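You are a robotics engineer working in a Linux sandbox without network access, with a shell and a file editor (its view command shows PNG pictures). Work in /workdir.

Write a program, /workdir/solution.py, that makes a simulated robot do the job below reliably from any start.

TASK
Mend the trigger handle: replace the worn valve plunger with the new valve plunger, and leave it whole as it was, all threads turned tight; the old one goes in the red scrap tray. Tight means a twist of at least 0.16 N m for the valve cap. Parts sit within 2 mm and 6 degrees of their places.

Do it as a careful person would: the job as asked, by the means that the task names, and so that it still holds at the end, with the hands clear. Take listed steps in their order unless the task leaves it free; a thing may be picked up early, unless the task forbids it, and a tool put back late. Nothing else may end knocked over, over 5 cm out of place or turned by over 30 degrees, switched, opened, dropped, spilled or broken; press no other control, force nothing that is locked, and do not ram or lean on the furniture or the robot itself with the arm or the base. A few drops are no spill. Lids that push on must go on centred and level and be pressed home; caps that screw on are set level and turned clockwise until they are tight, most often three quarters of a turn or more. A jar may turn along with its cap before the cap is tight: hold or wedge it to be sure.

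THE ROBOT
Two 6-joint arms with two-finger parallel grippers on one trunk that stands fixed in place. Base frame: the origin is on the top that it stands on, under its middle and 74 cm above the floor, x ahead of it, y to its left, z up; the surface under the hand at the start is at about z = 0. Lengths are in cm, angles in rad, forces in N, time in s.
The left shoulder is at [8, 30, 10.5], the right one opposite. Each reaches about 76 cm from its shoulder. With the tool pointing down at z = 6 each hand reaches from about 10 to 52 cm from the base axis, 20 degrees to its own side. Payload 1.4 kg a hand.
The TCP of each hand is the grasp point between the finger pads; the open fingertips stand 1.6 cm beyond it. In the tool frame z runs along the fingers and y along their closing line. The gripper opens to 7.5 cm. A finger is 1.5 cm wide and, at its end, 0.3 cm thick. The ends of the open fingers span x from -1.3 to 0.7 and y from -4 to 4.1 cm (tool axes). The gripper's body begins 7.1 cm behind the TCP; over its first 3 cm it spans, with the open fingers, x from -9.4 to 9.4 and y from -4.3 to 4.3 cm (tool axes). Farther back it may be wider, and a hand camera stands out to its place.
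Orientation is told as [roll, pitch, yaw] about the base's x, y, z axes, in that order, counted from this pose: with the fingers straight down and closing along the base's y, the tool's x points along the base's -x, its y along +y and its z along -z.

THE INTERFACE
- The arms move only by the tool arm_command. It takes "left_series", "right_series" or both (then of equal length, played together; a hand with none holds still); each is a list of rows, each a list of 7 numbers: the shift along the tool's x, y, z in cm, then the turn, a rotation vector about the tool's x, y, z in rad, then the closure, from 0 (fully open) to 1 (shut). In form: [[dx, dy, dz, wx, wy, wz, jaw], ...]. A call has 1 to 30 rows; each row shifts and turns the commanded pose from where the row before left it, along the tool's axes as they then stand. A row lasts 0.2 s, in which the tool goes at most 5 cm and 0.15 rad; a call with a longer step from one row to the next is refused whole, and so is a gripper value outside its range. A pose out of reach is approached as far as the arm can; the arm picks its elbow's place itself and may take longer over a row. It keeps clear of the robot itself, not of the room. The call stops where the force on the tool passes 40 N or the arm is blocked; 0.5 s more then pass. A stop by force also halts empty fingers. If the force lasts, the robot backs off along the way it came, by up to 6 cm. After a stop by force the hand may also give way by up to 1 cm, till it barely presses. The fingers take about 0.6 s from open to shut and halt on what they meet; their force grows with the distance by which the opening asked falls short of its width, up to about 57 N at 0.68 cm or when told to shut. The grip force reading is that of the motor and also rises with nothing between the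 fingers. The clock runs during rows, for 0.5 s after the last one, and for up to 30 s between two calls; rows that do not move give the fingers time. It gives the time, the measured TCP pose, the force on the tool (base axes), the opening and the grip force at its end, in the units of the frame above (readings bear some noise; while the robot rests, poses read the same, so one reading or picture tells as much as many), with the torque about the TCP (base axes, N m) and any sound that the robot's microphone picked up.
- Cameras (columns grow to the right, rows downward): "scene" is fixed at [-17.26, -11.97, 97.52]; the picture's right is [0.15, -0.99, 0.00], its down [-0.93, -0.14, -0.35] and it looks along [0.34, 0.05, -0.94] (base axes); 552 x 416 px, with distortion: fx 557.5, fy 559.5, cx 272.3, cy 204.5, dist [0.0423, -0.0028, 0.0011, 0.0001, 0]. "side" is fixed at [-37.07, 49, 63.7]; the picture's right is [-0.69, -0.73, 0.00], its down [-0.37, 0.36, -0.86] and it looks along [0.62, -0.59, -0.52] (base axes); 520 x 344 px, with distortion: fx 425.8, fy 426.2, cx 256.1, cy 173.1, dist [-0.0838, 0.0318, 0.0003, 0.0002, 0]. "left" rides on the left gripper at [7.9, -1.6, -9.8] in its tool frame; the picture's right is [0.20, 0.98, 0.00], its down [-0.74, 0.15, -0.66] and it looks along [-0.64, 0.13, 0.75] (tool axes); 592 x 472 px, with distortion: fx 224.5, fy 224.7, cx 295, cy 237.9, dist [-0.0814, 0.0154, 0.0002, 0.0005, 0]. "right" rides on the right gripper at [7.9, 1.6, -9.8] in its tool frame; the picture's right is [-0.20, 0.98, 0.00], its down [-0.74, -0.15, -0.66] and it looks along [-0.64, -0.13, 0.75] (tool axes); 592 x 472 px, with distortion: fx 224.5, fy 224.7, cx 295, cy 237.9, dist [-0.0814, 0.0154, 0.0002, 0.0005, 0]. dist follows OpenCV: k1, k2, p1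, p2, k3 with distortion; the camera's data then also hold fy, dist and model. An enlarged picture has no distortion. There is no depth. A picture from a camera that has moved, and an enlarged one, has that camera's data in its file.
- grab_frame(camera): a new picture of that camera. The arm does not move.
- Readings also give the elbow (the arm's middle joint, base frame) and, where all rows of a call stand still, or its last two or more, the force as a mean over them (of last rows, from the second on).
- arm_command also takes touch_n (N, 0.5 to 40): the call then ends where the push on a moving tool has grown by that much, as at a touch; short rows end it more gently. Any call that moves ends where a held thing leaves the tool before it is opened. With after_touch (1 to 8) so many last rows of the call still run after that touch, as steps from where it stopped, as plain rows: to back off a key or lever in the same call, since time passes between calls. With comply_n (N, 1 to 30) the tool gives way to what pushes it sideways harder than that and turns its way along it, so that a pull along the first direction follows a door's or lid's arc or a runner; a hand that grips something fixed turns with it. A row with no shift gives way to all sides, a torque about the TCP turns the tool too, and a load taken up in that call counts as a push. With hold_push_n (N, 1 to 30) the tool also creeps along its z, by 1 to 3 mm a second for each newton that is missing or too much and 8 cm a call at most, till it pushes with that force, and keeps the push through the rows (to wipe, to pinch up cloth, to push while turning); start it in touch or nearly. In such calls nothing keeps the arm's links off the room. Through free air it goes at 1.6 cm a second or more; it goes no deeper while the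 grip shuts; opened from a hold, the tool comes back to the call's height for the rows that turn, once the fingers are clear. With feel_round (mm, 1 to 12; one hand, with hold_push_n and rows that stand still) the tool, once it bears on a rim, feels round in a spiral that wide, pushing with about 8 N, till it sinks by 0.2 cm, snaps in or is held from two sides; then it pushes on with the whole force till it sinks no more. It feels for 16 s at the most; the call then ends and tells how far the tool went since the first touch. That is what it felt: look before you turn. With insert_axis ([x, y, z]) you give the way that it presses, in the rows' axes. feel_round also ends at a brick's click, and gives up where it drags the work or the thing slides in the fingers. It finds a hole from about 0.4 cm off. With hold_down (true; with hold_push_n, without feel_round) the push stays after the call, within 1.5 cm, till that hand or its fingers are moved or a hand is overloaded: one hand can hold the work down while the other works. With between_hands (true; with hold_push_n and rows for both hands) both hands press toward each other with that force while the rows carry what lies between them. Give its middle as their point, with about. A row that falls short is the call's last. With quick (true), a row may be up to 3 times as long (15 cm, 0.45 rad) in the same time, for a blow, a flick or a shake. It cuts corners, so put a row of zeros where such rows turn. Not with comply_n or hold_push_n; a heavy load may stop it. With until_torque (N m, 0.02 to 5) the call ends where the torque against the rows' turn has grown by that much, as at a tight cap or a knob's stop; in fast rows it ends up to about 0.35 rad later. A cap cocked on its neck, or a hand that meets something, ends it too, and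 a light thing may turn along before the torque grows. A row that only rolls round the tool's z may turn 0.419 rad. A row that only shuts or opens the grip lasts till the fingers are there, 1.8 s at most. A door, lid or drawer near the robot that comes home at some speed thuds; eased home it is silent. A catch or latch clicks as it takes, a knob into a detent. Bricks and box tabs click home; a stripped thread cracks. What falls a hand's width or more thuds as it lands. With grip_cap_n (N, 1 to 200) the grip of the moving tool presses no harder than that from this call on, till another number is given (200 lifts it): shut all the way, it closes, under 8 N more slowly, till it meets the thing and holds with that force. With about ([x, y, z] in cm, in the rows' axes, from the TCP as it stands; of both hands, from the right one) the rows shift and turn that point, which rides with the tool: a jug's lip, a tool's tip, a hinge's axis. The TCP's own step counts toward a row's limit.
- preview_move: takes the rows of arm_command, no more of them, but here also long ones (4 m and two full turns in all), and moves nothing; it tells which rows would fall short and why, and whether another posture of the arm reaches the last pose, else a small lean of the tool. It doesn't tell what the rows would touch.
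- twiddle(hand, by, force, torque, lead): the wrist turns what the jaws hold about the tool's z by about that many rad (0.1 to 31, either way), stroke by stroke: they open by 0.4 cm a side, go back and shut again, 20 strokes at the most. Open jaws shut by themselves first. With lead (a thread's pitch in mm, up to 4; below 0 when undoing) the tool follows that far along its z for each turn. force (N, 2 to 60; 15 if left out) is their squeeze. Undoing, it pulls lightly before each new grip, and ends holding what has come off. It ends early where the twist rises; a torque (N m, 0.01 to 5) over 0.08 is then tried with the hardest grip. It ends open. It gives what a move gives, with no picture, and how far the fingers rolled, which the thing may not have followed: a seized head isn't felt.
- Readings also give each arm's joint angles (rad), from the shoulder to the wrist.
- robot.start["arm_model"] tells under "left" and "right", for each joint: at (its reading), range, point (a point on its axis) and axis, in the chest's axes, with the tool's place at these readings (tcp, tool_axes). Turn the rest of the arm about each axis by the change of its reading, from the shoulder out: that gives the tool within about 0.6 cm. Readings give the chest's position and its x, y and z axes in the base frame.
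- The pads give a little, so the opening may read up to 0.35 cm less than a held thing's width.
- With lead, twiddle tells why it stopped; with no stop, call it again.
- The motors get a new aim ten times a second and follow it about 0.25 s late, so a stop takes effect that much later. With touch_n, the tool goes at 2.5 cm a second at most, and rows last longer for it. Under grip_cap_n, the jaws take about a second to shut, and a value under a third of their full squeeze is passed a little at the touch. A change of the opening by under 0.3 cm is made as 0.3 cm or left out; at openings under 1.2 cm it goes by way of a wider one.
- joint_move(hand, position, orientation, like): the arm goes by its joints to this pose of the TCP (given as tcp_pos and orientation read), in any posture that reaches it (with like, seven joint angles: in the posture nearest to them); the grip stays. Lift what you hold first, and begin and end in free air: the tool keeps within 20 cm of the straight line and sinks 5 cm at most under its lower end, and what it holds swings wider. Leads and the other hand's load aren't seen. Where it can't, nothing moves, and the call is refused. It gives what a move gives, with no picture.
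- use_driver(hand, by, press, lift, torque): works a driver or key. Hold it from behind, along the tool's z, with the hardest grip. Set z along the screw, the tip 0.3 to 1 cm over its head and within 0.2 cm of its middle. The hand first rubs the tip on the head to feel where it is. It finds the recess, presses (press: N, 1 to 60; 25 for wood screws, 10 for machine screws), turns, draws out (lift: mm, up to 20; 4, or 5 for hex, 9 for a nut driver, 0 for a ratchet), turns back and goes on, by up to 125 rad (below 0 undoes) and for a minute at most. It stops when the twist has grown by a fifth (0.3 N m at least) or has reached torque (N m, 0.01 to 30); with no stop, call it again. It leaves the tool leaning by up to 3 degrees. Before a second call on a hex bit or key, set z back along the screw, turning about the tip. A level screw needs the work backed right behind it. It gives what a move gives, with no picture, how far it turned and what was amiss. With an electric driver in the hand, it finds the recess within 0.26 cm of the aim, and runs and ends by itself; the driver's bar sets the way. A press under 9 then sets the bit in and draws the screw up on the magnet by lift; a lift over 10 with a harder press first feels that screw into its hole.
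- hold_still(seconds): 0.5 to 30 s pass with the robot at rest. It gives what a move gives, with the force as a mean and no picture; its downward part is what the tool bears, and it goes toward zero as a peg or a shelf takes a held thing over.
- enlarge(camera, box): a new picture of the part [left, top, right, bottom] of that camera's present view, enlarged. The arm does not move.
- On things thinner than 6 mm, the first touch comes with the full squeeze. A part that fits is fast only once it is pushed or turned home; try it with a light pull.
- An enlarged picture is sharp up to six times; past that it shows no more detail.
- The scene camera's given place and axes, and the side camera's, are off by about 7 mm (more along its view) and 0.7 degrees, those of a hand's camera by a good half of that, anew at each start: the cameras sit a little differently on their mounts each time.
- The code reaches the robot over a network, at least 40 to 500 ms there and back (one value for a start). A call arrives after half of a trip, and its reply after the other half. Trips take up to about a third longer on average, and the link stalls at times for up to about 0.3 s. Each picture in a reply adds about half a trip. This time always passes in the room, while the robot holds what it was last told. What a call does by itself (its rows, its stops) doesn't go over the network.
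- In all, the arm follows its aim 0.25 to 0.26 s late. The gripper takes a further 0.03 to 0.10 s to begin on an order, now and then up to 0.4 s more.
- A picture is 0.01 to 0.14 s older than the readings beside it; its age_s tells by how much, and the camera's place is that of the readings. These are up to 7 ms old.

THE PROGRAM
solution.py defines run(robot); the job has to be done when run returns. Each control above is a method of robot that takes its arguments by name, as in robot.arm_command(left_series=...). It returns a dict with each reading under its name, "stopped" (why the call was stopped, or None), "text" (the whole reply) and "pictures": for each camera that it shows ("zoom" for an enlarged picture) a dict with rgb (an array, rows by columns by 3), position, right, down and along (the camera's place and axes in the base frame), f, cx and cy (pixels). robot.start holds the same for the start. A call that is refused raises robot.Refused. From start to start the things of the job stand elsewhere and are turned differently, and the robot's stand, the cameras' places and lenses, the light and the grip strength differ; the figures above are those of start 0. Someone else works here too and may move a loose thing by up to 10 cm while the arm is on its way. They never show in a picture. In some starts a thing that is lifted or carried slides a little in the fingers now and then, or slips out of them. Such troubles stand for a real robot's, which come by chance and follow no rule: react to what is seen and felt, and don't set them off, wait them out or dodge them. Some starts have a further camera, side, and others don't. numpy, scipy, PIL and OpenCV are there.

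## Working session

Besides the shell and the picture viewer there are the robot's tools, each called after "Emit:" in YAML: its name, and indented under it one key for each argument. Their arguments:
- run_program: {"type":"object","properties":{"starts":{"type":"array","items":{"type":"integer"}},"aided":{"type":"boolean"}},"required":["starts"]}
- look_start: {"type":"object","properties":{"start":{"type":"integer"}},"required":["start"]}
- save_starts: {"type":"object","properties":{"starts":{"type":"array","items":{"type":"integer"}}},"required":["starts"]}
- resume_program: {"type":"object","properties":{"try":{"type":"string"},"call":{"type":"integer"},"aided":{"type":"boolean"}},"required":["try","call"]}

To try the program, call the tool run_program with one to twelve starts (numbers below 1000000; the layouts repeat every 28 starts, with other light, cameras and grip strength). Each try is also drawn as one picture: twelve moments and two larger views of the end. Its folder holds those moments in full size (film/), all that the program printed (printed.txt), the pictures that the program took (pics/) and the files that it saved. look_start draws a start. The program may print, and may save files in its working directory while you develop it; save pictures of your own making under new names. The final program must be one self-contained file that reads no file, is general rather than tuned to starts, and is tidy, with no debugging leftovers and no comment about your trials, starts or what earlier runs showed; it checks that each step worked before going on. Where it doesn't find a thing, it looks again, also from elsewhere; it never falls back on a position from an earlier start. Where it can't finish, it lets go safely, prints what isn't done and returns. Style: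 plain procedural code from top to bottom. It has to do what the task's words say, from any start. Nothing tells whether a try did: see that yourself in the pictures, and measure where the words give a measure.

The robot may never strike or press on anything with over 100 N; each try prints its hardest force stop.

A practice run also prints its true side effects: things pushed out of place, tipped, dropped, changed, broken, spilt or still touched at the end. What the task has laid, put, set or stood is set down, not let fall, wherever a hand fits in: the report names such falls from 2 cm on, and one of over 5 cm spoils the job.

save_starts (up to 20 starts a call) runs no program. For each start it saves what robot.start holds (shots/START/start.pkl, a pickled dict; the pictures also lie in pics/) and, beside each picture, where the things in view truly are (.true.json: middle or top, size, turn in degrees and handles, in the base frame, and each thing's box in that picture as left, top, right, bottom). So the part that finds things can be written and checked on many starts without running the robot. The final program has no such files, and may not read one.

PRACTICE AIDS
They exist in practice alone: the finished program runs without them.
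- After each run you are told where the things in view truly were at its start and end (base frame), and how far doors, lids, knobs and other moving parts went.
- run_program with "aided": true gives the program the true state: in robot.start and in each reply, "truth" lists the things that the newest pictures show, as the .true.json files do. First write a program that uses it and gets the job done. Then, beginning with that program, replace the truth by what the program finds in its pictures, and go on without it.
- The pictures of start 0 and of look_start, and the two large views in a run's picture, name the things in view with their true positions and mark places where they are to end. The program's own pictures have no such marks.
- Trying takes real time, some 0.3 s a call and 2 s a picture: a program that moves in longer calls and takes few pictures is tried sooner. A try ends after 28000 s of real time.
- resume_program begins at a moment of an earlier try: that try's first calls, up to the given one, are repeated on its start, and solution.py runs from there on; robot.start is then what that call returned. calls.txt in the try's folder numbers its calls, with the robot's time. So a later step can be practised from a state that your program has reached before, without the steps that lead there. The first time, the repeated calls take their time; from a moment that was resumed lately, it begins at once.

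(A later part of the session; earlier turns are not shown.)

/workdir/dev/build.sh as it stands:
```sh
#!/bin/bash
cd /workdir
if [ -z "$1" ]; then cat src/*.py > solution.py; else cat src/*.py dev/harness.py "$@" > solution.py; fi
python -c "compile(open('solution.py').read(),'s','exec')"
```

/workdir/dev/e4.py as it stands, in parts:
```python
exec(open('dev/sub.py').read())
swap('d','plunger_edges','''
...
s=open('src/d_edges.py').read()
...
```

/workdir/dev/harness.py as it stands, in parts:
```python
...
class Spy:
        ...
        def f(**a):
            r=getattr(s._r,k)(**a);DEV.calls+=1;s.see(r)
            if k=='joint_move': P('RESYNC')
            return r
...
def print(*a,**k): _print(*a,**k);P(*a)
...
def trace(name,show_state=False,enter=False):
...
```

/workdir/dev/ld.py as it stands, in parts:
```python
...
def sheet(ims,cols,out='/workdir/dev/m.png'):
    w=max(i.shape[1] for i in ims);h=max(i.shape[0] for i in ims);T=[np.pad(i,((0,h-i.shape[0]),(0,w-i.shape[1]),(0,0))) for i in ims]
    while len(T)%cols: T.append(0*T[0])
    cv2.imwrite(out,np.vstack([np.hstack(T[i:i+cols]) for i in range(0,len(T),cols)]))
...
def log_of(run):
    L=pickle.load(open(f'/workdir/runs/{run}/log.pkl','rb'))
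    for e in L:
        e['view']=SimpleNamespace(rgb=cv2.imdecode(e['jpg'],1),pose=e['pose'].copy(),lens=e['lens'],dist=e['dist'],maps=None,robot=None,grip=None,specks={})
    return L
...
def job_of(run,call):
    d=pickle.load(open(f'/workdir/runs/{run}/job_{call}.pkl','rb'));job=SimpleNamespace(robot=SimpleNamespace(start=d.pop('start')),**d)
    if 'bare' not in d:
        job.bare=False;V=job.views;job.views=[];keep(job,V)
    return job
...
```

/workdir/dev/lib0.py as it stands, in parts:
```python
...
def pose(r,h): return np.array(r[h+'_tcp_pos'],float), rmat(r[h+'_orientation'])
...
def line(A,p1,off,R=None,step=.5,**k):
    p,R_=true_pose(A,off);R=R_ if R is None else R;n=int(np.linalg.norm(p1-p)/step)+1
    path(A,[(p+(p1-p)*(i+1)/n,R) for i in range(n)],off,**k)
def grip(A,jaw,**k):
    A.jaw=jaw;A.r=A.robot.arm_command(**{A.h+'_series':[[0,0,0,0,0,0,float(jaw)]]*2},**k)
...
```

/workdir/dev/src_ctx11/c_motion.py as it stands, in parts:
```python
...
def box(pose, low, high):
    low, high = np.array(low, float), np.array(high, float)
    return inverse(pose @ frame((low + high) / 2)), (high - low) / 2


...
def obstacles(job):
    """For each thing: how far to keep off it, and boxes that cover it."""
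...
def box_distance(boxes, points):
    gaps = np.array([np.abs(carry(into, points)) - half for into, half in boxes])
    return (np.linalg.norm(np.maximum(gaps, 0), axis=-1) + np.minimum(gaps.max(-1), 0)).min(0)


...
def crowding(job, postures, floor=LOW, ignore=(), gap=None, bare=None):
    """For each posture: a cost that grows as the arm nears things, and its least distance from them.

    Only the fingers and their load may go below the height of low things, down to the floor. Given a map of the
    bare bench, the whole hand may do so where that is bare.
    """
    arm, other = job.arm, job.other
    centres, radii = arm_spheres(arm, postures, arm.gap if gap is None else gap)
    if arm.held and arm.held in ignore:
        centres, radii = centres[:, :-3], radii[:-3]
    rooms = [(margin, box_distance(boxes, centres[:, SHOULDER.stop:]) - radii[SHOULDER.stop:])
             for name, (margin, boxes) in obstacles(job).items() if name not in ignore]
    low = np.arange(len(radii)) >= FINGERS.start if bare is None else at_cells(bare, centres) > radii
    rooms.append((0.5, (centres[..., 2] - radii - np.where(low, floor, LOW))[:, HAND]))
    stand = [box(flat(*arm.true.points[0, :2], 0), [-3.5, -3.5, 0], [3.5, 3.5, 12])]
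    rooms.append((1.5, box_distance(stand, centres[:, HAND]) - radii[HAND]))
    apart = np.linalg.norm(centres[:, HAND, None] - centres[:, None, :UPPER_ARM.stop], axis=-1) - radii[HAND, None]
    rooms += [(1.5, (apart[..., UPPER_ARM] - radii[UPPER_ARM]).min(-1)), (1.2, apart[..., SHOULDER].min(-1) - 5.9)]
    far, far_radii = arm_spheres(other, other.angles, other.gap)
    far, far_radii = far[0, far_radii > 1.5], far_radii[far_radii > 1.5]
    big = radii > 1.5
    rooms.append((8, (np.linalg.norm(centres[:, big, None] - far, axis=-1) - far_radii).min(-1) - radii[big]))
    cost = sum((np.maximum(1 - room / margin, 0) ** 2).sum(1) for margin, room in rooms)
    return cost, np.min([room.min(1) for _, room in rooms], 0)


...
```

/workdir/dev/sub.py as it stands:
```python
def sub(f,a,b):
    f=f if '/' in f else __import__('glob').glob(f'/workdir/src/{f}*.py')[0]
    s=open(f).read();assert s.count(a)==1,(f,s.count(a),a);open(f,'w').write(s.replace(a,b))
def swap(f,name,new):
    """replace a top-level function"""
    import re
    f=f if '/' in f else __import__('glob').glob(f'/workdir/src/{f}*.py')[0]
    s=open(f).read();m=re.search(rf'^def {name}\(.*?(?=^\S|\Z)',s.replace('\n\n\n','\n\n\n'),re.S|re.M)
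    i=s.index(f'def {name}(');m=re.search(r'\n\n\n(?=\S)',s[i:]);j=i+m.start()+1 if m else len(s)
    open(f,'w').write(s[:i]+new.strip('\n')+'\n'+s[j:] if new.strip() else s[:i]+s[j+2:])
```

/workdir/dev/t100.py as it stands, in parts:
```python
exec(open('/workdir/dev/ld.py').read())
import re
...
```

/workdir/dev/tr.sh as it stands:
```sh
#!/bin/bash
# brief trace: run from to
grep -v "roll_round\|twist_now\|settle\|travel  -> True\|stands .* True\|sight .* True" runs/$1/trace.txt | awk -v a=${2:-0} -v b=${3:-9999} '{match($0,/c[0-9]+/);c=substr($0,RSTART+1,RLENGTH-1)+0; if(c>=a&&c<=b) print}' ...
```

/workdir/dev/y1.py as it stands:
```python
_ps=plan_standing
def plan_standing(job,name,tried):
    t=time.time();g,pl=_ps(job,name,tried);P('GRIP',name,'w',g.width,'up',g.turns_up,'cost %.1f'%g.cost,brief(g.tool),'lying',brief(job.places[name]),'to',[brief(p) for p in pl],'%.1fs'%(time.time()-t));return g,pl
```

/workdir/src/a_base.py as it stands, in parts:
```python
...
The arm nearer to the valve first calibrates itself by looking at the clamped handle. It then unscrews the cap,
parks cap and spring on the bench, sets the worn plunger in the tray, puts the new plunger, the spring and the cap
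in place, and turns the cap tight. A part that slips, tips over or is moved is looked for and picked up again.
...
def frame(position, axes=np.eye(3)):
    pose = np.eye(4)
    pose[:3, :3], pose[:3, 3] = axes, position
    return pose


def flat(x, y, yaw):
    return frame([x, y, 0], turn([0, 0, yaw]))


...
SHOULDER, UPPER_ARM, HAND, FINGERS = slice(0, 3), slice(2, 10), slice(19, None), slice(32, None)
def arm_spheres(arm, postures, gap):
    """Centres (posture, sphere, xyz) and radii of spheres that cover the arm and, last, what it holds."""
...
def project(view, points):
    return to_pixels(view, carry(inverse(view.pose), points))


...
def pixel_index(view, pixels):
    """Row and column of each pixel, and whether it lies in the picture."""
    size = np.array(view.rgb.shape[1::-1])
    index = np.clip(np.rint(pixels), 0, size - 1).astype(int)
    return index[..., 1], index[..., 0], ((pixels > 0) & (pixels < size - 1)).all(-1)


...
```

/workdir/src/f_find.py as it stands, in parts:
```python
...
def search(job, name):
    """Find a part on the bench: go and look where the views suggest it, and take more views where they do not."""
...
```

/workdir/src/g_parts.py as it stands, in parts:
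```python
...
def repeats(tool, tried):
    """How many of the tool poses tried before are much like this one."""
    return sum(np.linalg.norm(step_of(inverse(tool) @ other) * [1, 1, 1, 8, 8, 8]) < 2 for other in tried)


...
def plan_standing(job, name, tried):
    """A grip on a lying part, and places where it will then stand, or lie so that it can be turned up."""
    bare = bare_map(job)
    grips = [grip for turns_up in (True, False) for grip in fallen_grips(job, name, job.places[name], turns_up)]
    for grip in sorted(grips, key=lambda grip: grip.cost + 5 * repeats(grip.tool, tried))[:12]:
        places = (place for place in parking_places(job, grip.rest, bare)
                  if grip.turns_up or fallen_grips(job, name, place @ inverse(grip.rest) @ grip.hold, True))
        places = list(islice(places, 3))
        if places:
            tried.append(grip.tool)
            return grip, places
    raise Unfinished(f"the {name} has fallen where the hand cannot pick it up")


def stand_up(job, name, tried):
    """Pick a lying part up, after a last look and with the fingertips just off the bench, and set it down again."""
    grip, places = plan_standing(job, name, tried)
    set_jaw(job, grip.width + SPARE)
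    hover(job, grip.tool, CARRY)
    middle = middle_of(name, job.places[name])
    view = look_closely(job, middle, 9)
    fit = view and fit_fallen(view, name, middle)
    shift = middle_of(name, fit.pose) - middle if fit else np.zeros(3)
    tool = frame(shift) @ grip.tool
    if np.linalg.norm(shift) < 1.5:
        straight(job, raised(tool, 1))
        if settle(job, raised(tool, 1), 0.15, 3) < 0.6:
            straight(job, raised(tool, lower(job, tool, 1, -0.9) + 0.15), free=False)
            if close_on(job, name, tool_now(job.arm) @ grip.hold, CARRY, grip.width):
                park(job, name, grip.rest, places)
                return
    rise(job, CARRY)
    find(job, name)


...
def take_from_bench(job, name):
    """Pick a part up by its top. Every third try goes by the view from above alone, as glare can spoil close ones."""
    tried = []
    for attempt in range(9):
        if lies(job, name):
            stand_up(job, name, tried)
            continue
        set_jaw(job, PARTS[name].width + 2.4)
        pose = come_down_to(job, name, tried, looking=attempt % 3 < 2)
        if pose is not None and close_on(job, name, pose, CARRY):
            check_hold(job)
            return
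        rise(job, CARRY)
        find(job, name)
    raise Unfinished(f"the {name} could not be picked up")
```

```bash
cd /workdir && for s in 12 9 25; do echo "== $s"; grep -h "KNOCK\|GRIP\|close_on\|no knock\|!!\|KEY\|FAIL\|> search\|fallen\|again" runs/047_start$s/trace.txt | sed 's/slack \[[^]]*\]//; s/tilt\[[^]]*\]//g; s/new plunger//; s/ to \[.*//;s/  */ /g; s/foot.*//' | cut -c1-100; done
```

```text
== 12
[26s c14] > search 
[32s c16] KNOCK [ 0.16 0.99 -0. ] expect width 1.4
[55s c25] fallen share 0.56 at [ 8.48 -10.39 0.75] 
[55s c25] GRIP w 0.8 up True cost 3.8 [ 9.27 -6.27 1.79] lying [ 8.48 -10.39 0.75] 
[63s c28] fallen NOT 
[68s c29] KEY right hand out of reach, approached as far as the arm can row 5 (row 5: the arm would 
[70s c31] KEY right hand out of reach, approached as far as the arm can row 1 (row 1: the arm would 
[71s c33] KEY right hand out of reach, approached as far as the arm can row 1 (row 1: the arm would 
[73s c35] KEY right hand out of reach, approached as far as the arm can row 1 (row 1: the arm would 
[78s c40] fallen share 0.57 at [ 8.38 -10.5 0.75] 
[78s c40] GRIP w 0.8 up False cost 8.1 [ 9.27 -6.52 1.76] lying [ 8.38 -10.5 0.75] 
[88s c43] fallen share 0.56 at [ 7.72 -11.12 0.75] 
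[102s c49] close_on 5.30 0.80 -> True tcp [ 8.75 -7.28 7.8 ] gap 0.77 
[125s c64] fallen share 0.65 at [37.39 -6.35 0.75] 
[125s c64] GRIP w 0.8 up True cost -0.8 [33.65 -3.72 1.72] lying [37.39 -6.35 0.75] 
[136s c67] fallen share 0.66 at [38.47 -7.44 0.75] 
[145s c70] fallen share 0.65 at [37.3 -6.33 0.75] 
[145s c70] GRIP w 0.8 up True cost -0.8 [33.56 -3.71 1.72] lying [37.3 -6.33 0.75] 
[155s c73] fallen share 0.66 at [38.44 -7.39 0.75] 
[164s c76] fallen share 0.64 at [37.31 -6.28 0.75] 
[164s c76] GRIP w 0.8 up False cost 6.4 [34.15 -4.09 1.75] lying [37.31 -6.28 0.75] 
[172s c79] fallen share 0.65 at [37.16 -6.25 0.75] 
[190s c88] close_on 5.30 0.80 -> True tcp [33.88 -4.28 7.25] gap 0.77 
[213s c103] fallen share 0.65 at [26.2 -9.98 0.75] 
[213s c103] GRIP w 0.8 up True cost -0.2 [21.63 -9.78 1.72] lying [26.2 -9.98 0.75] 
[223s c106] fallen share 0.59 at [ 27.72 -10.3 0.75] 
[231s c109] fallen share 0.65 at [ 26.05 -10.01 0.75] 
[231s c109] GRIP w 0.8 up True cost 0.2 [21.68 -9.82 1.81] lying [ 26.05 -10.01 0.75] 
[240s c112] fallen NOT 
[254s c119] close_on 5.30 0.80 -> True tcp [21.7 -9.73 7.91] gap 0.8 
[293s c139] close_on 5.30 -> True tcp [ 21.4 -18.16 10.53] gap 0.77 
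[317s c149] KNOCK [-0.04 1. -0. ] expect width 4.4
[341s c158] fallen share 0.60 at [ 8.34 -10.48 0.75] 
[341s c158] GRIP w 4.4 up False cost 8.4 [ 8.39 -8.24 1.75] lying [ 8.34 -10.48 0.75] 
[350s c161] fallen share 0.59 at [ 8.28 -11.35 0.75] 
[366s c168] close_on 5.30 4.40 -> True tcp [ 8.41 -9.1 7.75] gap 4.42 
[392s c185] fallen share 0.58 at [33.84 1.23 0.75] 
[392s c185] GRIP w 0.8 up True cost 0.0 [30.93 -2.29 1.72] lying [33.84 1.23 0.75] 
[405s c188] fallen share 0.71 at [34.79 2.31 0.75] 
[426s c200] close_on 5.30 0.80 -> False tcp [31.98 -1.55 7.25] gap 3.01
[432s c203] fallen share 0.59 at [34.17 0.59 0.75] 
[432s c203] GRIP w 0.8 up True cost 0.3 [31.27 -2.84 1.77] lying [34.17 0.59 0.75] 
[442s c206] fallen share 0.62 at [35.13 1.9 0.75] 
[449s c209] fallen share 0.55 at [34.16 0.92 0.75] 
[449s c209] GRIP w 1.4 up False cost 6.1 [33.64 0.3 1.75] lying [34.16 0.92 0.75] 
[456s c212] fallen share 0.58 at [34.44 1.13 0.75] 
[474s c222] close_on 5.30 1.40 -> True tcp [33.67 -0.11 8.06] gap 1.34 
[492s c237] fallen share 0.58 at [14.17 -3.47 0.75] 
[492s c237] GRIP w 0.8 up True cost -0.4 [14.13 -7.88 1.8 ] lying [14.17 -3.47 0.75] 
[500s c240] fallen share 0.53 at [14.32 -2.07 0.75] 
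[520s c251] close_on 5.30 0.80 -> False tcp [14.55 -6.68 7.86] gap 3.04
[524s c254] fallen share 0.63 at [14.18 -3.51 0.75] 
[524s c254] GRIP w 0.8 up True cost -0.4 [14.22 -7.92 1.8 ] lying [14.18 -3.51 0.75] 
[533s c257] fallen NOT 
[539s c259] KEY right hand out of reach, approached as far as the arm can row 1 (row 1: the arm woul
[543s c263] KEY right hand out of reach, approached as far as the arm can row 1 (row 1: the arm woul
[551s c267] close_on 5.30 0.80 -> False tcp [14.26 -7.16 10.59] gap 3.01
[556s c270] fallen share 0.61 at [14.27 -3.48 0.75] 
[556s c270] GRIP w 1.4 up False cost 6.0 [14.27 -4.28 1.75] lying [14.27 -3.48 0.75] 
[564s c273] fallen share 0.62 at [14. -3.35 0.75] 
[580s c281] close_on 5.30 1.40 -> True tcp [13.64 -3.64 9.71] gap 1.34 
[596s c294] fallen share 0.70 at [32.13 0.72 0.75] 
[596s c294] GRIP w 0.8 up True cost 0.7 [30.88 -3.6 1.77] lying [32.13 0.72 0.75] 
[606s c297] fallen share 0.58 at [32.36 1.76 0.75] 
[622s c305] fallen share 0.73 at [32.21 0.65 0.75] 
[622s c305] GRIP w 0.8 up True cost 0.6 [30.93 -3.66 1.77] lying [32.21 0.65 0.75] 
[631s c308] fallen share 0.57 at [32.4 1.7 0.75] 
[649s c318] close_on 5.30 0.80 -> False tcp [30.82 -2.65 7.49] gap 3.01
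[654s c321] fallen share 0.71 at [32.21 0.56 0.75] 
[654s c321] FAIL 4.4 the could not be picked up
== 9
[38s c18] > search 
[44s c20] KNOCK [ 0.93 0.37 -0. ] expect width 1.4
[65s c29] fallen share 0.57 at [ 6.51 -12.46 0.75] 
[65s c29] GRIP w 1.4 up False cost 6.4 [ 7.27 -12.19 1.75] lying [ 6.51 -12.46 0.75] 
[80s c32] fallen NOT 
[103s c44] close_on 5.30 1.40 -> True tcp [ 7.27 -12.45 6.97] gap 1.32 
[134s c58] fallen share 0.64 at [ -0.09 -60.74 0.75] 
[134s c58] GRIP w 0.8 up True cost -0.8 [ 0.68 -56.23 1.72] lying [ -0.09 -60.74 0.75] 
[145s c61] fallen share 0.62 at [ -0.38 -61.42 0.75] 
[165s c71] close_on 5.30 0.80 -> True tcp [ 0.56 -56.66 7.16] gap 0.8 
[209s c94] close_on 5.30 -> True tcp [ 22.14 -46.45 10.17] gap 0.76 
[237s c108] KNOCK [-0.34 0.94 0. ] expect width 4.4
[256s c117] fallen share 0.62 at [ 5.67 -12.12 0.75] 
[256s c117] GRIP w 4.4 up False cost 10.1 [ 4.61 -10.18 1.81] lying [ 5.67 -12.12 0.75] 
[272s c120] fallen share 0.52 at [ 5.61 -12.15 0.75] 
[297s c132] close_on 5.30 4.40 -> False tcp [ 4.22 -10.06 7.16] gap 6.58
[305s c135] fallen share 0.63 at [-2.47 -7.06 0.75] 
[305s c135] GRIP w 0.8 up False cost 6.8 [ -4.97 -10.31 1.76] lying [-2.47 -7.06 0.75] 
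[321s c138] fallen NOT 
[344s c150] close_on 5.30 0.80 -> True tcp [ -5.01 -10.6 7. ] gap 0.76 
[351s c151] KEY stopped in row 5 (right hand) the held thing left the tool; the commanded pose is no
[351s c151] Picking up again: the slipped out of the fingers.
[355s c156] fallen share 0.59 at [-2.09 -8.32 0.75] 
[355s c156] GRIP w 1.4 up False cost 9.7 [-1.71 -7.92 1.76] lying [-2.09 -8.32 0.75] 
[365s c159] fallen share 0.59 at [-2.2 -8.12 0.75] 
[387s c170] close_on 5.30 1.40 -> True tcp [-2.12 -8.04 6.52] gap 1.34 
[418s c185] fallen share 0.61 at [ 24.52 -50.61 0.75] 
[418s c185] GRIP w 0.8 up True cost -0.4 [ 22.21 -46.85 1.8 ] lying [ 24.52 -50.61 0.75] 
[427s c188] fallen share 0.67 at [ 24.75 -51.05 0.75] 
[447s c198] close_on 5.30 0.80 -> True tcp [ 22.34 -47.03 6.96] gap 0.8 
[486s c217] close_on 5.30 -> True tcp [ 4.46 -52.22 9.93] gap 0.76 
== 25
[33s c18] > search 
[39s c20] KNOCK [ 0.91 -0.42 -0. ] expect width 1.4
[60s c29] fallen share 0.59 at [21.35 21.46 0.75] 
[60s c29] GRIP w 4.4 up False cost 8.6 [23.56 20.99 1.75] lying [21.35 21.46 0.75] 
[72s c32] fallen share 0.54 at [21.53 21.52 0.75] 
[94s c44] close_on 5.30 4.40 -> True tcp [23.88 21.15 6.97] gap 4.4 
[119s c61] fallen share 0.62 at [ 1.77 58.05 0.75] 
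[119s c61] GRIP w 0.8 up True cost -0.6 [ 2.21 53.65 1.8 ] lying [ 1.77 58.05 0.75] 
[130s c64] fallen share 0.61 at [ 1.67 57.83 0.75] 
[135s c65] KEY left hand out of reach, approached as far as the arm can row 8 (row 8: the arm would 
[136s c66] KEY left hand out of reach, approached as far as the arm can row 1 (row 1: the arm would 
[138s c68] KEY left hand out of reach, approached as far as the arm can row 1 (row 1: the arm would 
[140s c70] KEY left hand out of reach, approached as far as the arm can row 1 (row 1: the arm would 
[142s c72] KEY left hand out of reach, approached as far as the arm can row 1 (row 1: the arm would 
[150s c76] close_on 5.30 0.80 -> False tcp [ 1.94 53.46 10.65] gap 3.0
[153s c79] fallen share 0.59 at [ 1.59 58.1 0.75] 
[153s c79] GRIP w 0.8 up True cost -0.7 [ 2.09 53.63 1.77] lying [ 1.59 58.1 0.75] 
[162s c83] fallen share 0.64 at [ 1.71 57.93 0.75] 
[168s c84] KEY left hand out of reach, approached as far as the arm can row 8 (row 8: the arm would 
[170s c86] KEY left hand out of reach, approached as far as the arm can row 1 (row 1: the arm would 
[172s c88] KEY left hand out of reach, approached as far as the arm can row 1 (row 1: the arm would 
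[174s c90] KEY left hand out of reach, approached as far as the arm can row 1 (row 1: the arm would 
[181s c96] fallen share 0.63 at [ 1.6 58.1 0.75] 
[181s c96] GRIP w 0.8 up False cost 6.0 [ 2.01 54.27 1.75] lying [ 1.6 58.1 0.75] 
[188s c99] fallen share 0.68 at [ 1.68 57.94 0.75] 
[208s c110] close_on 5.30 0.80 -> True tcp [ 2.21 54. 6.38] gap 0.8 
[232s c128] fallen share 0.62 at [29.44 47.75 0.75] 
[232s c128] GRIP w 0.8 up True cost -0.8 [27.64 43.56 1.72] lying [29.44 47.75 0.75] 
[241s c131] fallen share 0.63 at [29.37 47.33 0.75] 
[265s c145] close_on 5.30 0.80 -> True tcp [27.2 43. 6.83] gap 0.76 
[302s c163] close_on 5.30 -> True tcp [24.24 30.56 9.75] gap 0.76 
[321s c176] KNOCK [-0.33 0.95 0. ] expect width 4.4
[339s c185] fallen share 0.67 at [20.69 22.8 0.75] 
[339s c185] GRIP w 1.4 up False cost 7.9 [20.58 23.6 1.75] lying [20.69 22.8 0.75] 
[349s c188] fallen share 0.54 at [20.82 22.82 0.75] 
[368s c198] close_on 5.30 1.40 -> True tcp [20.79 23.67 7.12] gap 1.34 
[395s c212] fallen share 0.57 at [-4.88 13.82 0.75] 
[395s c212] GRIP w 0.8 up True cost -0.1 [-0.61 14.07 1.81] lying [-4.88 13.82 0.75] 
[409s c215] fallen share 0.55 at [-4.82 13.89 0.75] 
[414s c216] KEY left hand out of reach, approached as far as the arm can row 7 (row 7: the arm would
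[416s c218] KEY left hand out of reach, approached as far as the arm can row 1 (row 1: the arm would
[418s c220] KEY left hand out of reach, approached as far as the arm can row 1 (row 1: the arm would
[420s c222] KEY left hand out of reach, approached as far as the arm can row 1 (row 1: the arm would
[430s c226] fallen share 0.57 at [-4.87 13.8 0.75] 
[430s c226] GRIP w 0.8 up True cost -0.3 [-0.68 13.99 1.79] lying [-4.87 13.8 0.75] 
[445s c231] fallen NOT 
[450s c232] KEY left hand out of reach, approached as far as the arm can row 6 (row 6: the arm would
[452s c234] KEY left hand out of reach, approached as far as the arm can row 1 (row 1: the arm would
[454s c236] KEY left hand out of reach, approached as far as the arm can row 1 (row 1: the arm would
[456s c238] KEY left hand out of reach, approached as far as the arm can row 1 (row 1: the arm would
[458s c240] KEY left hand out of reach, approached as far as the arm can row 1 (row 1: the arm would
[459s c241] KEY left hand out of reach, approached as far as the arm can row 1 (row 1: the arm would
[466s c244] close_on 5.30 0.80 -> False tcp [-0.53 13.4 8.25] gap 3.0
[474s c247] fallen share 0.53 at [-4.84 13.6 0.75] 
[474s c247] GRIP w 1.4 up False cost 6.0 [-4.04 13.63 1.75] lying [-4.84 13.6 0.75] 
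[481s c250] fallen share 0.56 at [-4.97 13.7 0.75] 
[504s c263] close_on 5.30 1.40 -> True tcp [-3.78 13.69 6.62] gap 1.36 
[540s c283] fallen share 0.66 at [28.51 44.35 0.75] 
[540s c283] GRIP w 0.8 up True cost -0.8 [26.67 40.17 1.72] lying [28.51 44.35 0.75] 
[548s c286] fallen share 0.64 at [28.49 43.9 0.75] 
[572s c300] close_on 5.30 0.80 -> True tcp [26.23 39.75 6.85] gap 0.78 
[608s c318] close_on 5.30 -> True tcp [23.96 30.33 10.03] gap 0.76 
```

```bash
cd /workdir && cat > dev/t102.py <<'E'
exec(open('/workdir/dev/ld.py').read())
L=log_of('047_start25');ims=[]
g=np.stack(np.meshgrid(np.arange(20,-8,-.06),np.arange(50,10,-.06),0.8,indexing='ij'),-1)[:,:,0]
best=[]
for e in L:
    if e['box'] is None and e['cam']=='left':
        v=e['view'];r,c,s=pixel_index(v,project(v,g));im=v.rgb[r,c][...,::-1]*s[...,None];best.append((s.mean()*(v.pose[2,3]>18),e['call'],im))
best.sort(key=lambda b:-b[0])
for _,c,im in best[:4]:
    im=np.ascontiguousarray(im)
    for x in range(-5,20,5): cv2.line(im,(0,int((20-x)/.06)),(666,int((20-x)/.06)),(0,255,255),1);cv2.putText(im,str(x),(2,int((20-x)/.06)),0,.5,(0,255,255))
    for y in range(15,50,5): cv2.line(im,(int((50-y)/.06),0),(int((50-y)/.06),466),(0,255,255),1);cv2.putText(im,str(y),(int((50-y)/.06),12),0,.5,(0,255,255))
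    ims.append(im)
sheet(ims,2)
job=job_of('047_start25',18);print(job.arm.true.points,job.arm.read.points[0])
E
python dev/t102.py; grep -h "KEY" runs/047_start25/trace.txt | cut -c60-260 | head -5;  dev/tr.sh 047_start25 64 77 150 | grep -v KEY
```

```text
[[ 5.14 30.02  6.23]
 [ 7.06 30.04 10.35]
 [ 8.62 30.36 36.71]
 [33.81 29.99 38.16]
 [37.84 29.84 30.81]
 [33.93 29.81 27.23]] [ 6.01 30.    6.42]
ar as the arm can row 8 (row 8: the arm would meet the robot's body; short by 0.4 cm and 0.0 rad)
far as the arm can row 1 (row 1: the arm would meet the robot's body; short by 0.6 cm and 0.035 rad)
far as the arm can row 1 (row 1: the arm would meet the robot's body; short by 0.9 cm and 0.017 rad)
far as the arm can row 1 (row 1: the arm would meet the robot's body; short by 0.9 cm and 0.017 rad)
far as the arm can row 1 (row 1: the arm would meet the robot's body; short by 0.8 cm and 0.017 rad)
[130s c64] fallen new plunger share 0.61 at [ 1.67 57.83 0.75] tilt[ 6.1 -57. ] 
[137s c67] RESYNC
[139s c69] RESYNC
[141s c71] RESYNC
[142s c72] lower 1 -0.90 -> 1.34 tcp [ 2.11 53.4 3.14] tilt[-3.2 32.2] gap 2.24
[150s c76] close_on new plunger 5.30 0.80 -> False tcp [ 1.94 53.46 10.65] tilt[-3.8 32.1] gap 3.0
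[150s c76] > find new plunger
[153s c77] lookout [ 1.77 58.05 0.75] -> True 
```

View /workdir/dev/m.png

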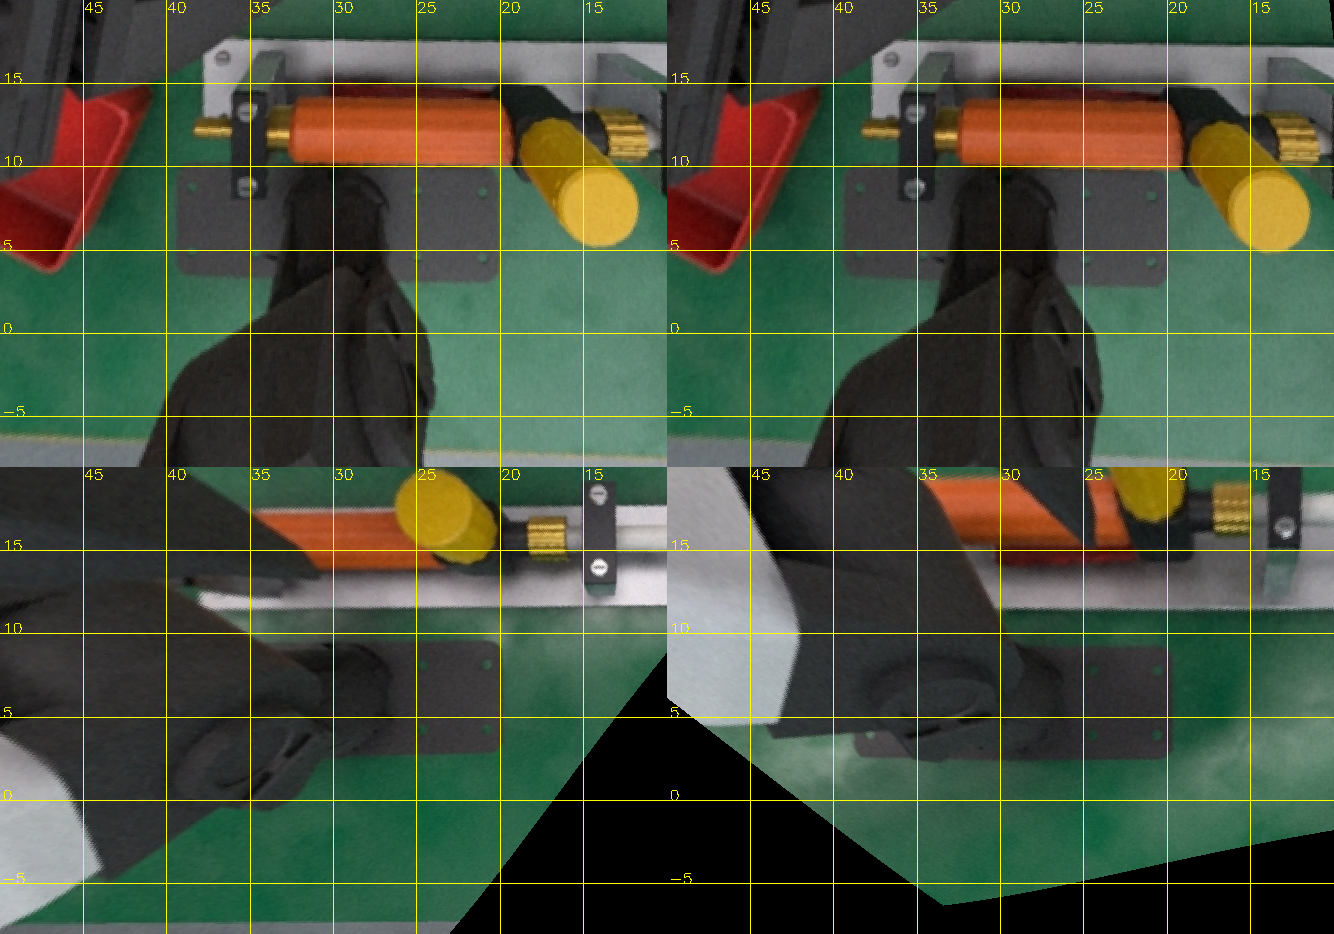

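```bash
cd /workdir && cat > dev/t103.py <<'E'
exec(open('/workdir/dev/ld.py').read())
import re
for run in ['047_start25','047_start12','046_start12','042_start2833']:
    T=open(f'/workdir/runs/{run}/trace.txt').read();cs=[int(c) for c in re.findall(r"c(\d+)\].*robot's body",T)]
    job=job_of(run,sorted(int(f.split('_')[-1][:-4]) for f in glob.glob(f'/workdir/runs/{run}/job_*.pkl'))[-1]);arm=job.arm;arm.held=None;arm.true=arm.read
    M=pickle.load(open(f'/workdir/runs/{run}/moves.pkl','rb'));last=-9
    for m in M:
        if m['call']+1 in cs or m['call'] in cs:
            if m['call'] not in cs or m['call']-last<3: continue
            last=m['call'];c,r=arm_spheres(arm,m['q']+m['slack'],m['gap']);base=flat(*arm.read.points[0,:2],0)
            out=[]
            for h in(1,2,4,6.4):
                d=(box_distance([box(base,[-3.6,-10,0],[3.6,10,h])],c[0])-r)[HAND];out.append((round(d.min(),1),int(d.argmin())))
            foot=(box_distance(obstacles(job)['foot'][1],c[0])-r);post=(box_distance(obstacles(job)['post'][1],c[0])-r)
            print(run,m['call'],m['tool'][:3,3],'plate',*[f'{a}/{b}' for a,b in out],'foot %.1f post %.1f'%(foot.min(),post.min()),'lowest %.1f'%(c[0,:,2]-r)[19:32].min())
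E
python dev/t103.py
```

```text
047_start25 65 [ 2.07 53.32  3.19] plate 3.7/3 2.7/3 0.7/3 -1.3/3 foot 22.7 post 16.5 lowest 4.7
047_start25 68 [ 2.06 53.39  3.17] plate 3.4/3 2.4/3 0.5/3 -1.3/3 foot 22.7 post 16.4 lowest 4.4
047_start25 72 [ 2.11 53.4   3.14] plate 3.1/3 2.1/3 0.2/3 -1.4/3 foot 22.8 post 16.6 lowest 4.1
047_start25 84 [ 2.18 53.62  4.51] plate 2.4/3 1.4/3 -0.6/3 -1.5/3 foot 22.0 post 14.6 lowest 3.4
047_start25 88 [ 2.13 53.61  4.47] plate 2.4/3 1.4/3 -0.6/3 -1.5/3 foot 22.0 post 14.6 lowest 3.4
047_start25 216 [-0.61 14.02  3.85] plate 2.0/46 1.3/46 0.3/6 -0.8/6 foot 5.3 post 6.5 lowest 3.8
047_start25 220 [-0.55 13.93  3.53] plate 2.0/46 1.2/46 0.3/6 -0.8/6 foot 5.3 post 6.5 lowest 3.7
047_start25 232 [-0.74 14.21  4.  ] plate 2.3/46 1.5/46 0.7/6 -1.0/6 foot 5.0 post 6.5 lowest 4.2
047_start25 236 [-0.69 14.04  3.36] plate 2.3/46 1.6/46 0.7/6 -1.1/6 foot 4.9 post 6.4 lowest 4.2
047_start25 240 [-0.63 13.8   3.17] plate 2.1/46 1.3/46 0.4/6 -1.2/6 foot 4.7 post 6.4 lowest 3.9
047_start12 29 [ 9.34 -6.24  5.26] plate 14.0/13 13.5/3 12.1/3 10.7/3 foot -1.4 post -1.2 lowest 4.6
047_start12 33 [ 9.39 -6.02  4.82] plate 14.0/13 13.5/3 12.1/3 10.7/3 foot -1.3 post -1.2 lowest 4.6
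047_start12 259 [14.12 -7.73  2.87] plate 3.5/3 2.5/3 0.7/3 -0.5/3 foot 5.7 post 5.2 lowest 4.3
047_start12 263 [14.07 -7.64  2.77] plate 2.9/3 1.9/3 0.1/3 -0.6/3 foot 5.4 post 4.8 lowest 3.7
046_start12 118 [ 9.14 -6.36  5.46] plate 13.9/13 13.3/3 11.9/3 10.5/3 foot -1.5 post -1.5 lowest 4.6
046_start12 122 [ 9.17 -6.3   5.42] plate 13.9/13 13.3/3 11.9/3 10.5/3 foot -1.7 post -1.7 lowest 4.5
046_start12 126 [ 9.1  -6.27  4.89] plate 13.8/3 13.1/3 11.8/3 10.4/3 foot -1.7 post -1.6 lowest 4.2
042_start2833 145 [6.44 3.52 5.91] plate 13.6/34 13.3/34 12.2/9 11.3/9 foot -0.1 post 0.4 lowest 7.5
```

```bash
cd /workdir && python - <<'E'
exec(open('dev/sub.py').read())
sub('g','''    tool = frame(shift) @ grip.tool
    if np.linalg.norm(shift) < 1.5:
''','''    tool = grip.tool @ frame([0, shift @ grip.tool[:3, 1], 0])      # this view is sure only along the closing line
    if np.linalg.norm(shift) < 2.5:
''')
sub('g','grip.cost + 5 * repeats(grip.tool, tried)','grip.cost + 8 * repeats(grip.tool, tried)')
sub('g','for attempt in range(9):','for attempt in range(12):')
sub('c','''    stand = [box(flat(*arm.true.points[0, :2], 0), [-3.5, -3.5, 0], [3.5, 3.5, 12])]
''','''    stand = [box(flat(*arm.true.points[0, :2], 0), [-3.5, -y, 0], [3.5, y, z]) for y, z in ((3.5, 12), (10, 5))]
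''')
E
awk 'length>120' src/*.py; time timeout 570 python dev/t100.py 12 5 9 12 16 17 14; dev/build.sh dev/y1.py dev/y4.py
```

```text
L5 [6.2 3.3] up 2 bad 2/12 0.7s [(24, 2.8, 'foot', 0), (23, 3.7, 'foot', 0)]
L9 [  6.  -12.4] up 0 bad 0/12 1.3s []
L12 [  7.6 -11.7] up 1 bad 0/12 1.1s []
L16 [ 11.5 -18.3] up 2 bad 0/12 0.8s []
L17 [11.5  3.4] up 2 bad 0/12 1.1s []
L14 [19.1 15.4] up 7 bad 0/12 0.9s []
real	0m36.182s
user	1m8.054s
sys	0m2.596s
```

Emit:
run_program:
  starts: [12,25,16,13,19,40]
  aided: false

```text
start 12: the program ran to its end; ended at 384 s after 194 calls; force stops 0; side effects: none; picture: runs/048_start12/film.png
truly, at the start (base frame, cm): new valve plunger middle [8.0, -12.4, 2.3], turned 45.0 degrees; valve cap middle [39.2, -24.4, 7.6], turned 135.0 degrees; red scrap tray top [67.5, -37.4, 0.4], turned 108.0 degrees; leaflet middle [30.1, -47.6, 13.3], turned 122.0 degrees; spares board middle [24.4, -6.0, 0.8], turned 135.0 degrees; red scrap tray middle [67.5, -37.4, 1.5], turned 108.0 degrees
truly, at the end (base frame, cm): new valve plunger middle [22.2, -14.4, 2.3], turned -98.0 degrees; valve cap middle [39.2, -24.4, 7.6], turned 135.0 degrees; red scrap tray top [67.5, -37.4, 0.4], turned 108.0 degrees; spares board middle [24.4, -6.0, 0.8], turned 135.0 degrees; leaflet middle [30.1, -47.6, 13.3], turned 122.0 degrees; plain trigger housing middle [-19.7, -11.3, 2.3], turned 134.0 degrees
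got it 1.4
got it 4.4

start 25: the program ran to its end; ended at 559 s after 294 calls; force stops 0; side effects: none; picture: runs/048_start25/film.png
truly, at the start (base frame, cm): new valve plunger middle [20.9, 22.3, 2.3], turned 41.0 degrees; valve cap middle [14.5, 20.0, 7.6], turned -90.0 degrees; red scrap tray top [12.7, 49.5, 0.4], turned -115.0 degrees; plain trigger housing middle [46.9, -30.9, 2.3], turned -91.0 degrees; leaflet middle [41.3, 24.0, 13.3], turned -103.0 degrees; returns bench stock tray middle [50.0, -31.0, 2.3], turned -89.0 degrees; plain trigger housing middle [53.1, -30.8, 2.3], turned -86.0 degrees; red scrap tray middle [12.7, 49.5, 1.5], turned -115.0 degrees; spares board middle [12.0, -3.5, 0.8], turned -90.0 degrees
truly, at the end (base frame, cm): new valve plunger middle [23.7, 30.0, 2.3], turned -113.0 degrees; valve cap middle [14.5, 20.0, 7.6], turned -90.0 degrees; red scrap tray top [12.7, 49.5, 0.4], turned -115.0 degrees; plain trigger housing middle [46.9, -30.9, 2.3], turned -91.0 degrees; returns bench stock tray middle [50.0, -31.0, 2.3], turned -89.0 degrees; plain trigger housing middle [53.1, -30.8, 2.3], turned -86.0 degrees; leaflet middle [41.3, 24.0, 13.3], turned -103.0 degrees; red scrap tray middle [12.7, 49.5, 1.5], turned -115.0 degrees; spares board middle [12.0, -3.5, 0.8], turned -90.0 degrees
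got it 1.4
got it 4.4

start 16: the program ran to its end; ended at 307 s after 179 calls; force stops 0; side effects: none; picture: runs/048_start16/film.png
truly, at the start (base frame, cm): new valve plunger middle [11.8, -18.4, 2.3], turned -46.0 degrees; valve cap middle [39.2, -24.4, 7.6], turned 135.0 degrees; red scrap tray top [60.5, -32.8, 0.4], turned 129.0 degrees; leaflet middle [30.6, -49.6, 13.3], turned 128.0 degrees; red scrap tray middle [60.5, -32.8, 1.5], turned 129.0 degrees; spares board middle [24.4, -6.0, 0.8], turned 135.0 degrees
truly, at the end (base frame, cm): new valve plunger middle [22.0, -16.5, 2.3], turned -139.0 degrees; valve cap middle [39.2, -24.4, 7.6], turned 135.0 degrees; red scrap tray top [60.5, -32.8, 0.4], turned 129.0 degrees; spares board middle [24.4, -6.0, 0.8], turned 135.0 degrees; leaflet middle [30.6, -49.6, 13.3], turned 128.0 degrees; plain trigger housing middle [-19.7, -11.3, 2.3], turned 134.0 degrees; red scrap tray middle [60.5, -32.8, 1.5], turned 129.0 degrees
got it 1.4
got it 4.4

start 13: the program ran to its end; ended at 321 s after 172 calls; force stops 0; side effects: none; picture: runs/048_start13/film.png
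truly, at the start (base frame, cm): new valve plunger middle [45.1, -22.8, 2.3], turned -139.0 degrees; valve cap middle [39.2, -24.4, 7.6], turned 135.0 degrees; red scrap tray top [60.5, -31.2, 0.4], turned 98.0 degrees; red scrap tray middle [60.5, -31.2, 1.5], turned 98.0 degrees; leaflet middle [24.3, -55.1, 13.3], turned 140.0 degrees; spares board middle [24.4, -6.0, 0.8], turned 135.0 degrees
truly, at the end (base frame, cm): new valve plunger middle [30.0, -28.2, 2.3], turned -145.0 degrees; valve cap middle [39.2, -24.4, 7.6], turned 135.0 degrees; red scrap tray top [60.5, -31.2, 0.4], turned 98.0 degrees; spares board middle [24.4, -6.0, 0.8], turned 135.0 degrees; leaflet middle [24.3, -55.1, 13.3], turned 140.0 degrees; red scrap tray middle [60.5, -31.2, 1.5], turned 98.0 degrees
got it 1.4
got it 4.4

start 19: the program ran to its end; ended at 261 s after 136 calls; force stops 0; side effects: none; picture: runs/048_start19/film.png
truly, at the start (base frame, cm): new valve plunger middle [20.9, -18.3, 2.3], turned 101.0 degrees; valve cap middle [14.5, -20.0, 7.6], turned -90.0 degrees; red scrap tray top [12.1, 11.7, 0.4], turned -96.0 degrees; leaflet middle [40.5, -27.3, 13.3], turned -71.0 degrees; spares board middle [12.0, -43.5, 0.8], turned -90.0 degrees; red scrap tray middle [12.1, 11.7, 1.5], turned -96.0 degrees
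truly, at the end (base frame, cm): new valve plunger middle [4.1, -12.5, 2.3], turned -18.0 degrees; valve cap middle [14.5, -20.0, 7.6], turned -90.0 degrees; red scrap tray top [12.1, 11.7, 0.4], turned -96.0 degrees; red scrap tray middle [12.1, 11.7, 1.5], turned -96.0 degrees; spares board middle [12.0, -43.5, 0.8], turned -90.0 degrees; leaflet middle [40.5, -27.3, 13.3], turned -71.0 degrees
got it 1.4
got it 4.4

start 40: the program ran to its end; ended at 441 s after 233 calls; force stops 0; side effects: none; picture: runs/048_start40/film.png
truly, at the start (base frame, cm): new valve plunger middle [8.0, -12.4, 2.3], turned 45.0 degrees; valve cap middle [39.2, -24.4, 7.6], turned 135.0 degrees; red scrap tray top [67.5, -37.4, 0.4], turned 108.0 degrees; leaflet middle [30.1, -47.6, 13.3], turned 122.0 degrees; spares board middle [24.4, -6.0, 0.8], turned 135.0 degrees; red scrap tray middle [67.5, -37.4, 1.5], turned 108.0 degrees
truly, at the end (base frame, cm): new valve plunger middle [22.3, -16.4, 2.3], turned 126.0 degrees; valve cap middle [39.2, -24.4, 7.6], turned 135.0 degrees; red scrap tray top [67.5, -37.4, 0.4], turned 108.0 degrees; spares board middle [24.4, -6.0, 0.8], turned 135.0 degrees; leaflet middle [30.1, -47.6, 13.3], turned 122.0 degrees; plain trigger housing middle [-19.7, -11.3, 2.3], turned 134.0 degrees
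got it 1.4
got it 4.4
```

```bash
cd /workdir && for s in 12 25 16 13 19 40; do echo -n "$s: "; grep -h "KNOCK\|GRIP\|close_on\|KEY\|FAIL\|> search\|again" runs/048_start$s/trace.txt | python -c "
import sys,re
o=[]
for l in sys.stdin:
    if 'KNOCK' in l:o.append('|')
    elif 'GRIP' in l:m=re.search(r'w (\S+) up (\w)',l);o.append(m[1]+m[2])
    elif 'close_on' in l:o.append('ok' if 'True' in l else 'MISS')
    elif 'KEY' in l:o.append('K')
    elif 'search' in l:o.append('s')
print(*o)"; done; grep -h "KNOCK\|GRIP\|close_on\|KEY\|fallen" runs/048_start25/trace.txt | sed 's/slack \[[^]]*\]//; s/tilt\[[^]]*\]//g; s/new plunger//; s/ to \[.*//;s/  */ /g; s/foot.*//' | cut -c1-130 | head -50
```

```text
12: s | 0.8T K K K K s 1.4F ok 0.8T ok ok | 4.4F ok 0.8T ok ok
25: s | 1.4F ok 0.8T ok ok | 4.4F ok 0.8T K MISS 0.8F ok 0.8T K K K K 0.8F ok 0.8T ok ok
16: s | 1.4F ok 0.8T ok ok | 1.4F ok 0.8T ok ok
13: s | 4.4F ok 0.8T ok ok | 0.8T ok ok
19: s | 1.4F ok 0.8T ok ok | ok
40: s | 1.4F ok 0.8T K ok ok | 4.4F ok 1.4F ok 0.8T MISS s 0.8T ok ok
[39s c20] KNOCK [ 0.91 -0.42 -0. ] expect width 1.4
[61s c29] fallen share 0.60 at [21.43 22.08 0.75] 
[61s c29] GRIP w 1.4 up False cost 8.5 [22.2 21.87 1.75] lying [21.43 22.08 0.75] 
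[70s c32] fallen share 0.68 at [21.56 22.03 0.75] 
[89s c42] close_on 5.30 1.40 -> True tcp [21.99 21.99 6.99] gap 1.36 
[116s c56] fallen share 0.63 at [ 8.49 12.02 0.75] 
[116s c56] GRIP w 0.8 up True cost -0.1 [ 4.65 13.71 1.79] lying [ 8.49 12.02 0.75] 
[130s c59] fallen share 0.54 at [ 8.37 11.99 0.75] 
[148s c68] close_on 5.30 0.80 -> True tcp [ 4.57 13.57 7.29] gap 0.8 
[201s c89] close_on 5.30 -> True tcp [23.64 33.53 9.85] gap 0.76 
[220s c102] KNOCK [-0.33 0.94 0. ] expect width 4.4
[238s c111] fallen share 0.64 at [20.61 22.83 0.75] 
[238s c111] GRIP w 4.4 up False cost 9.6 [20.03 25.02 1.76] lying [20.61 22.83 0.75] 
[248s c114] fallen share 0.61 at [20.63 22.87 0.75] 
[268s c124] close_on 5.30 4.40 -> True tcp [20.13 25.02 7.19] gap 4.42 
[288s c139] fallen share 0.65 at [24.1 39.29 0.75] 
[288s c139] GRIP w 0.8 up True cost 0.4 [19.88 40.56 1.8 ] lying [24.1 39.29 0.75] 
[299s c142] fallen share 0.59 at [24.04 39.48 0.75] 
[307s c145] KEY left hand out of reach, approached as far as the arm can row 1 (row 1: the arm would meet the robot's body; short 
[316s c150] close_on 5.30 0.80 -> False tcp [19.98 40.29 9.04] gap 2.98
[320s c153] fallen share 0.65 at [24.14 39.3 0.75] 
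[320s c153] GRIP w 0.8 up False cost 6.0 [20.46 40.45 1.75] lying [24.14 39.3 0.75] 
[330s c156] fallen share 0.66 at [24.17 39.44 0.75] 
[354s c170] close_on 5.30 0.80 -> True tcp [20.26 40.17 7.06] gap 0.8 
[380s c188] fallen share 0.63 at [ 1.52 59.74 0.75] 
[380s c188] GRIP w 0.8 up True cost -0.6 [ 2.04 55.28 1.77] lying [ 1.52 59.74 0.75] 
[390s c192] fallen share 0.67 at [ 1.44 59.56 0.75] 
[395s c193] KEY left hand out of reach, approached as far as the arm can row 7 (row 7: the arm would meet the robot's body; short 
[397s c195] KEY left hand out of reach, approached as far as the arm can row 1 (row 1: the arm would meet the robot's body; short 
[399s c197] KEY left hand out of reach, approached as far as the arm can row 1 (row 1: the arm would meet the robot's body; short 
[401s c199] KEY left hand out of reach, approached as far as the arm can row 1 (row 1: the arm would meet the robot's body; short 
[407s c204] fallen share 0.57 at [ 1.63 59.75 0.75] 
[407s c204] GRIP w 0.8 up False cost 6.0 [ 2.03 55.92 1.75] lying [ 1.63 59.75 0.75] 
[415s c207] fallen share 0.67 at [ 1.48 59.58 0.75] 
[439s c221] close_on 5.30 0.80 -> True tcp [ 1.93 55.48 6.2 ] gap 0.8 
[462s c239] fallen share 0.61 at [29.84 47.72 0.75] 
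[462s c239] GRIP w 0.8 up True cost -0.8 [28.02 43.53 1.72] lying [29.84 47.72 0.75] 
[472s c242] fallen share 0.65 at [29.71 47.35 0.75] 
[494s c254] close_on 5.30 0.80 -> True tcp [27.69 43.36 6.48] gap 0.76 
[535s c277] close_on 5.30 -> True tcp [23.95 30.31 10.08] gap 0.76 
```

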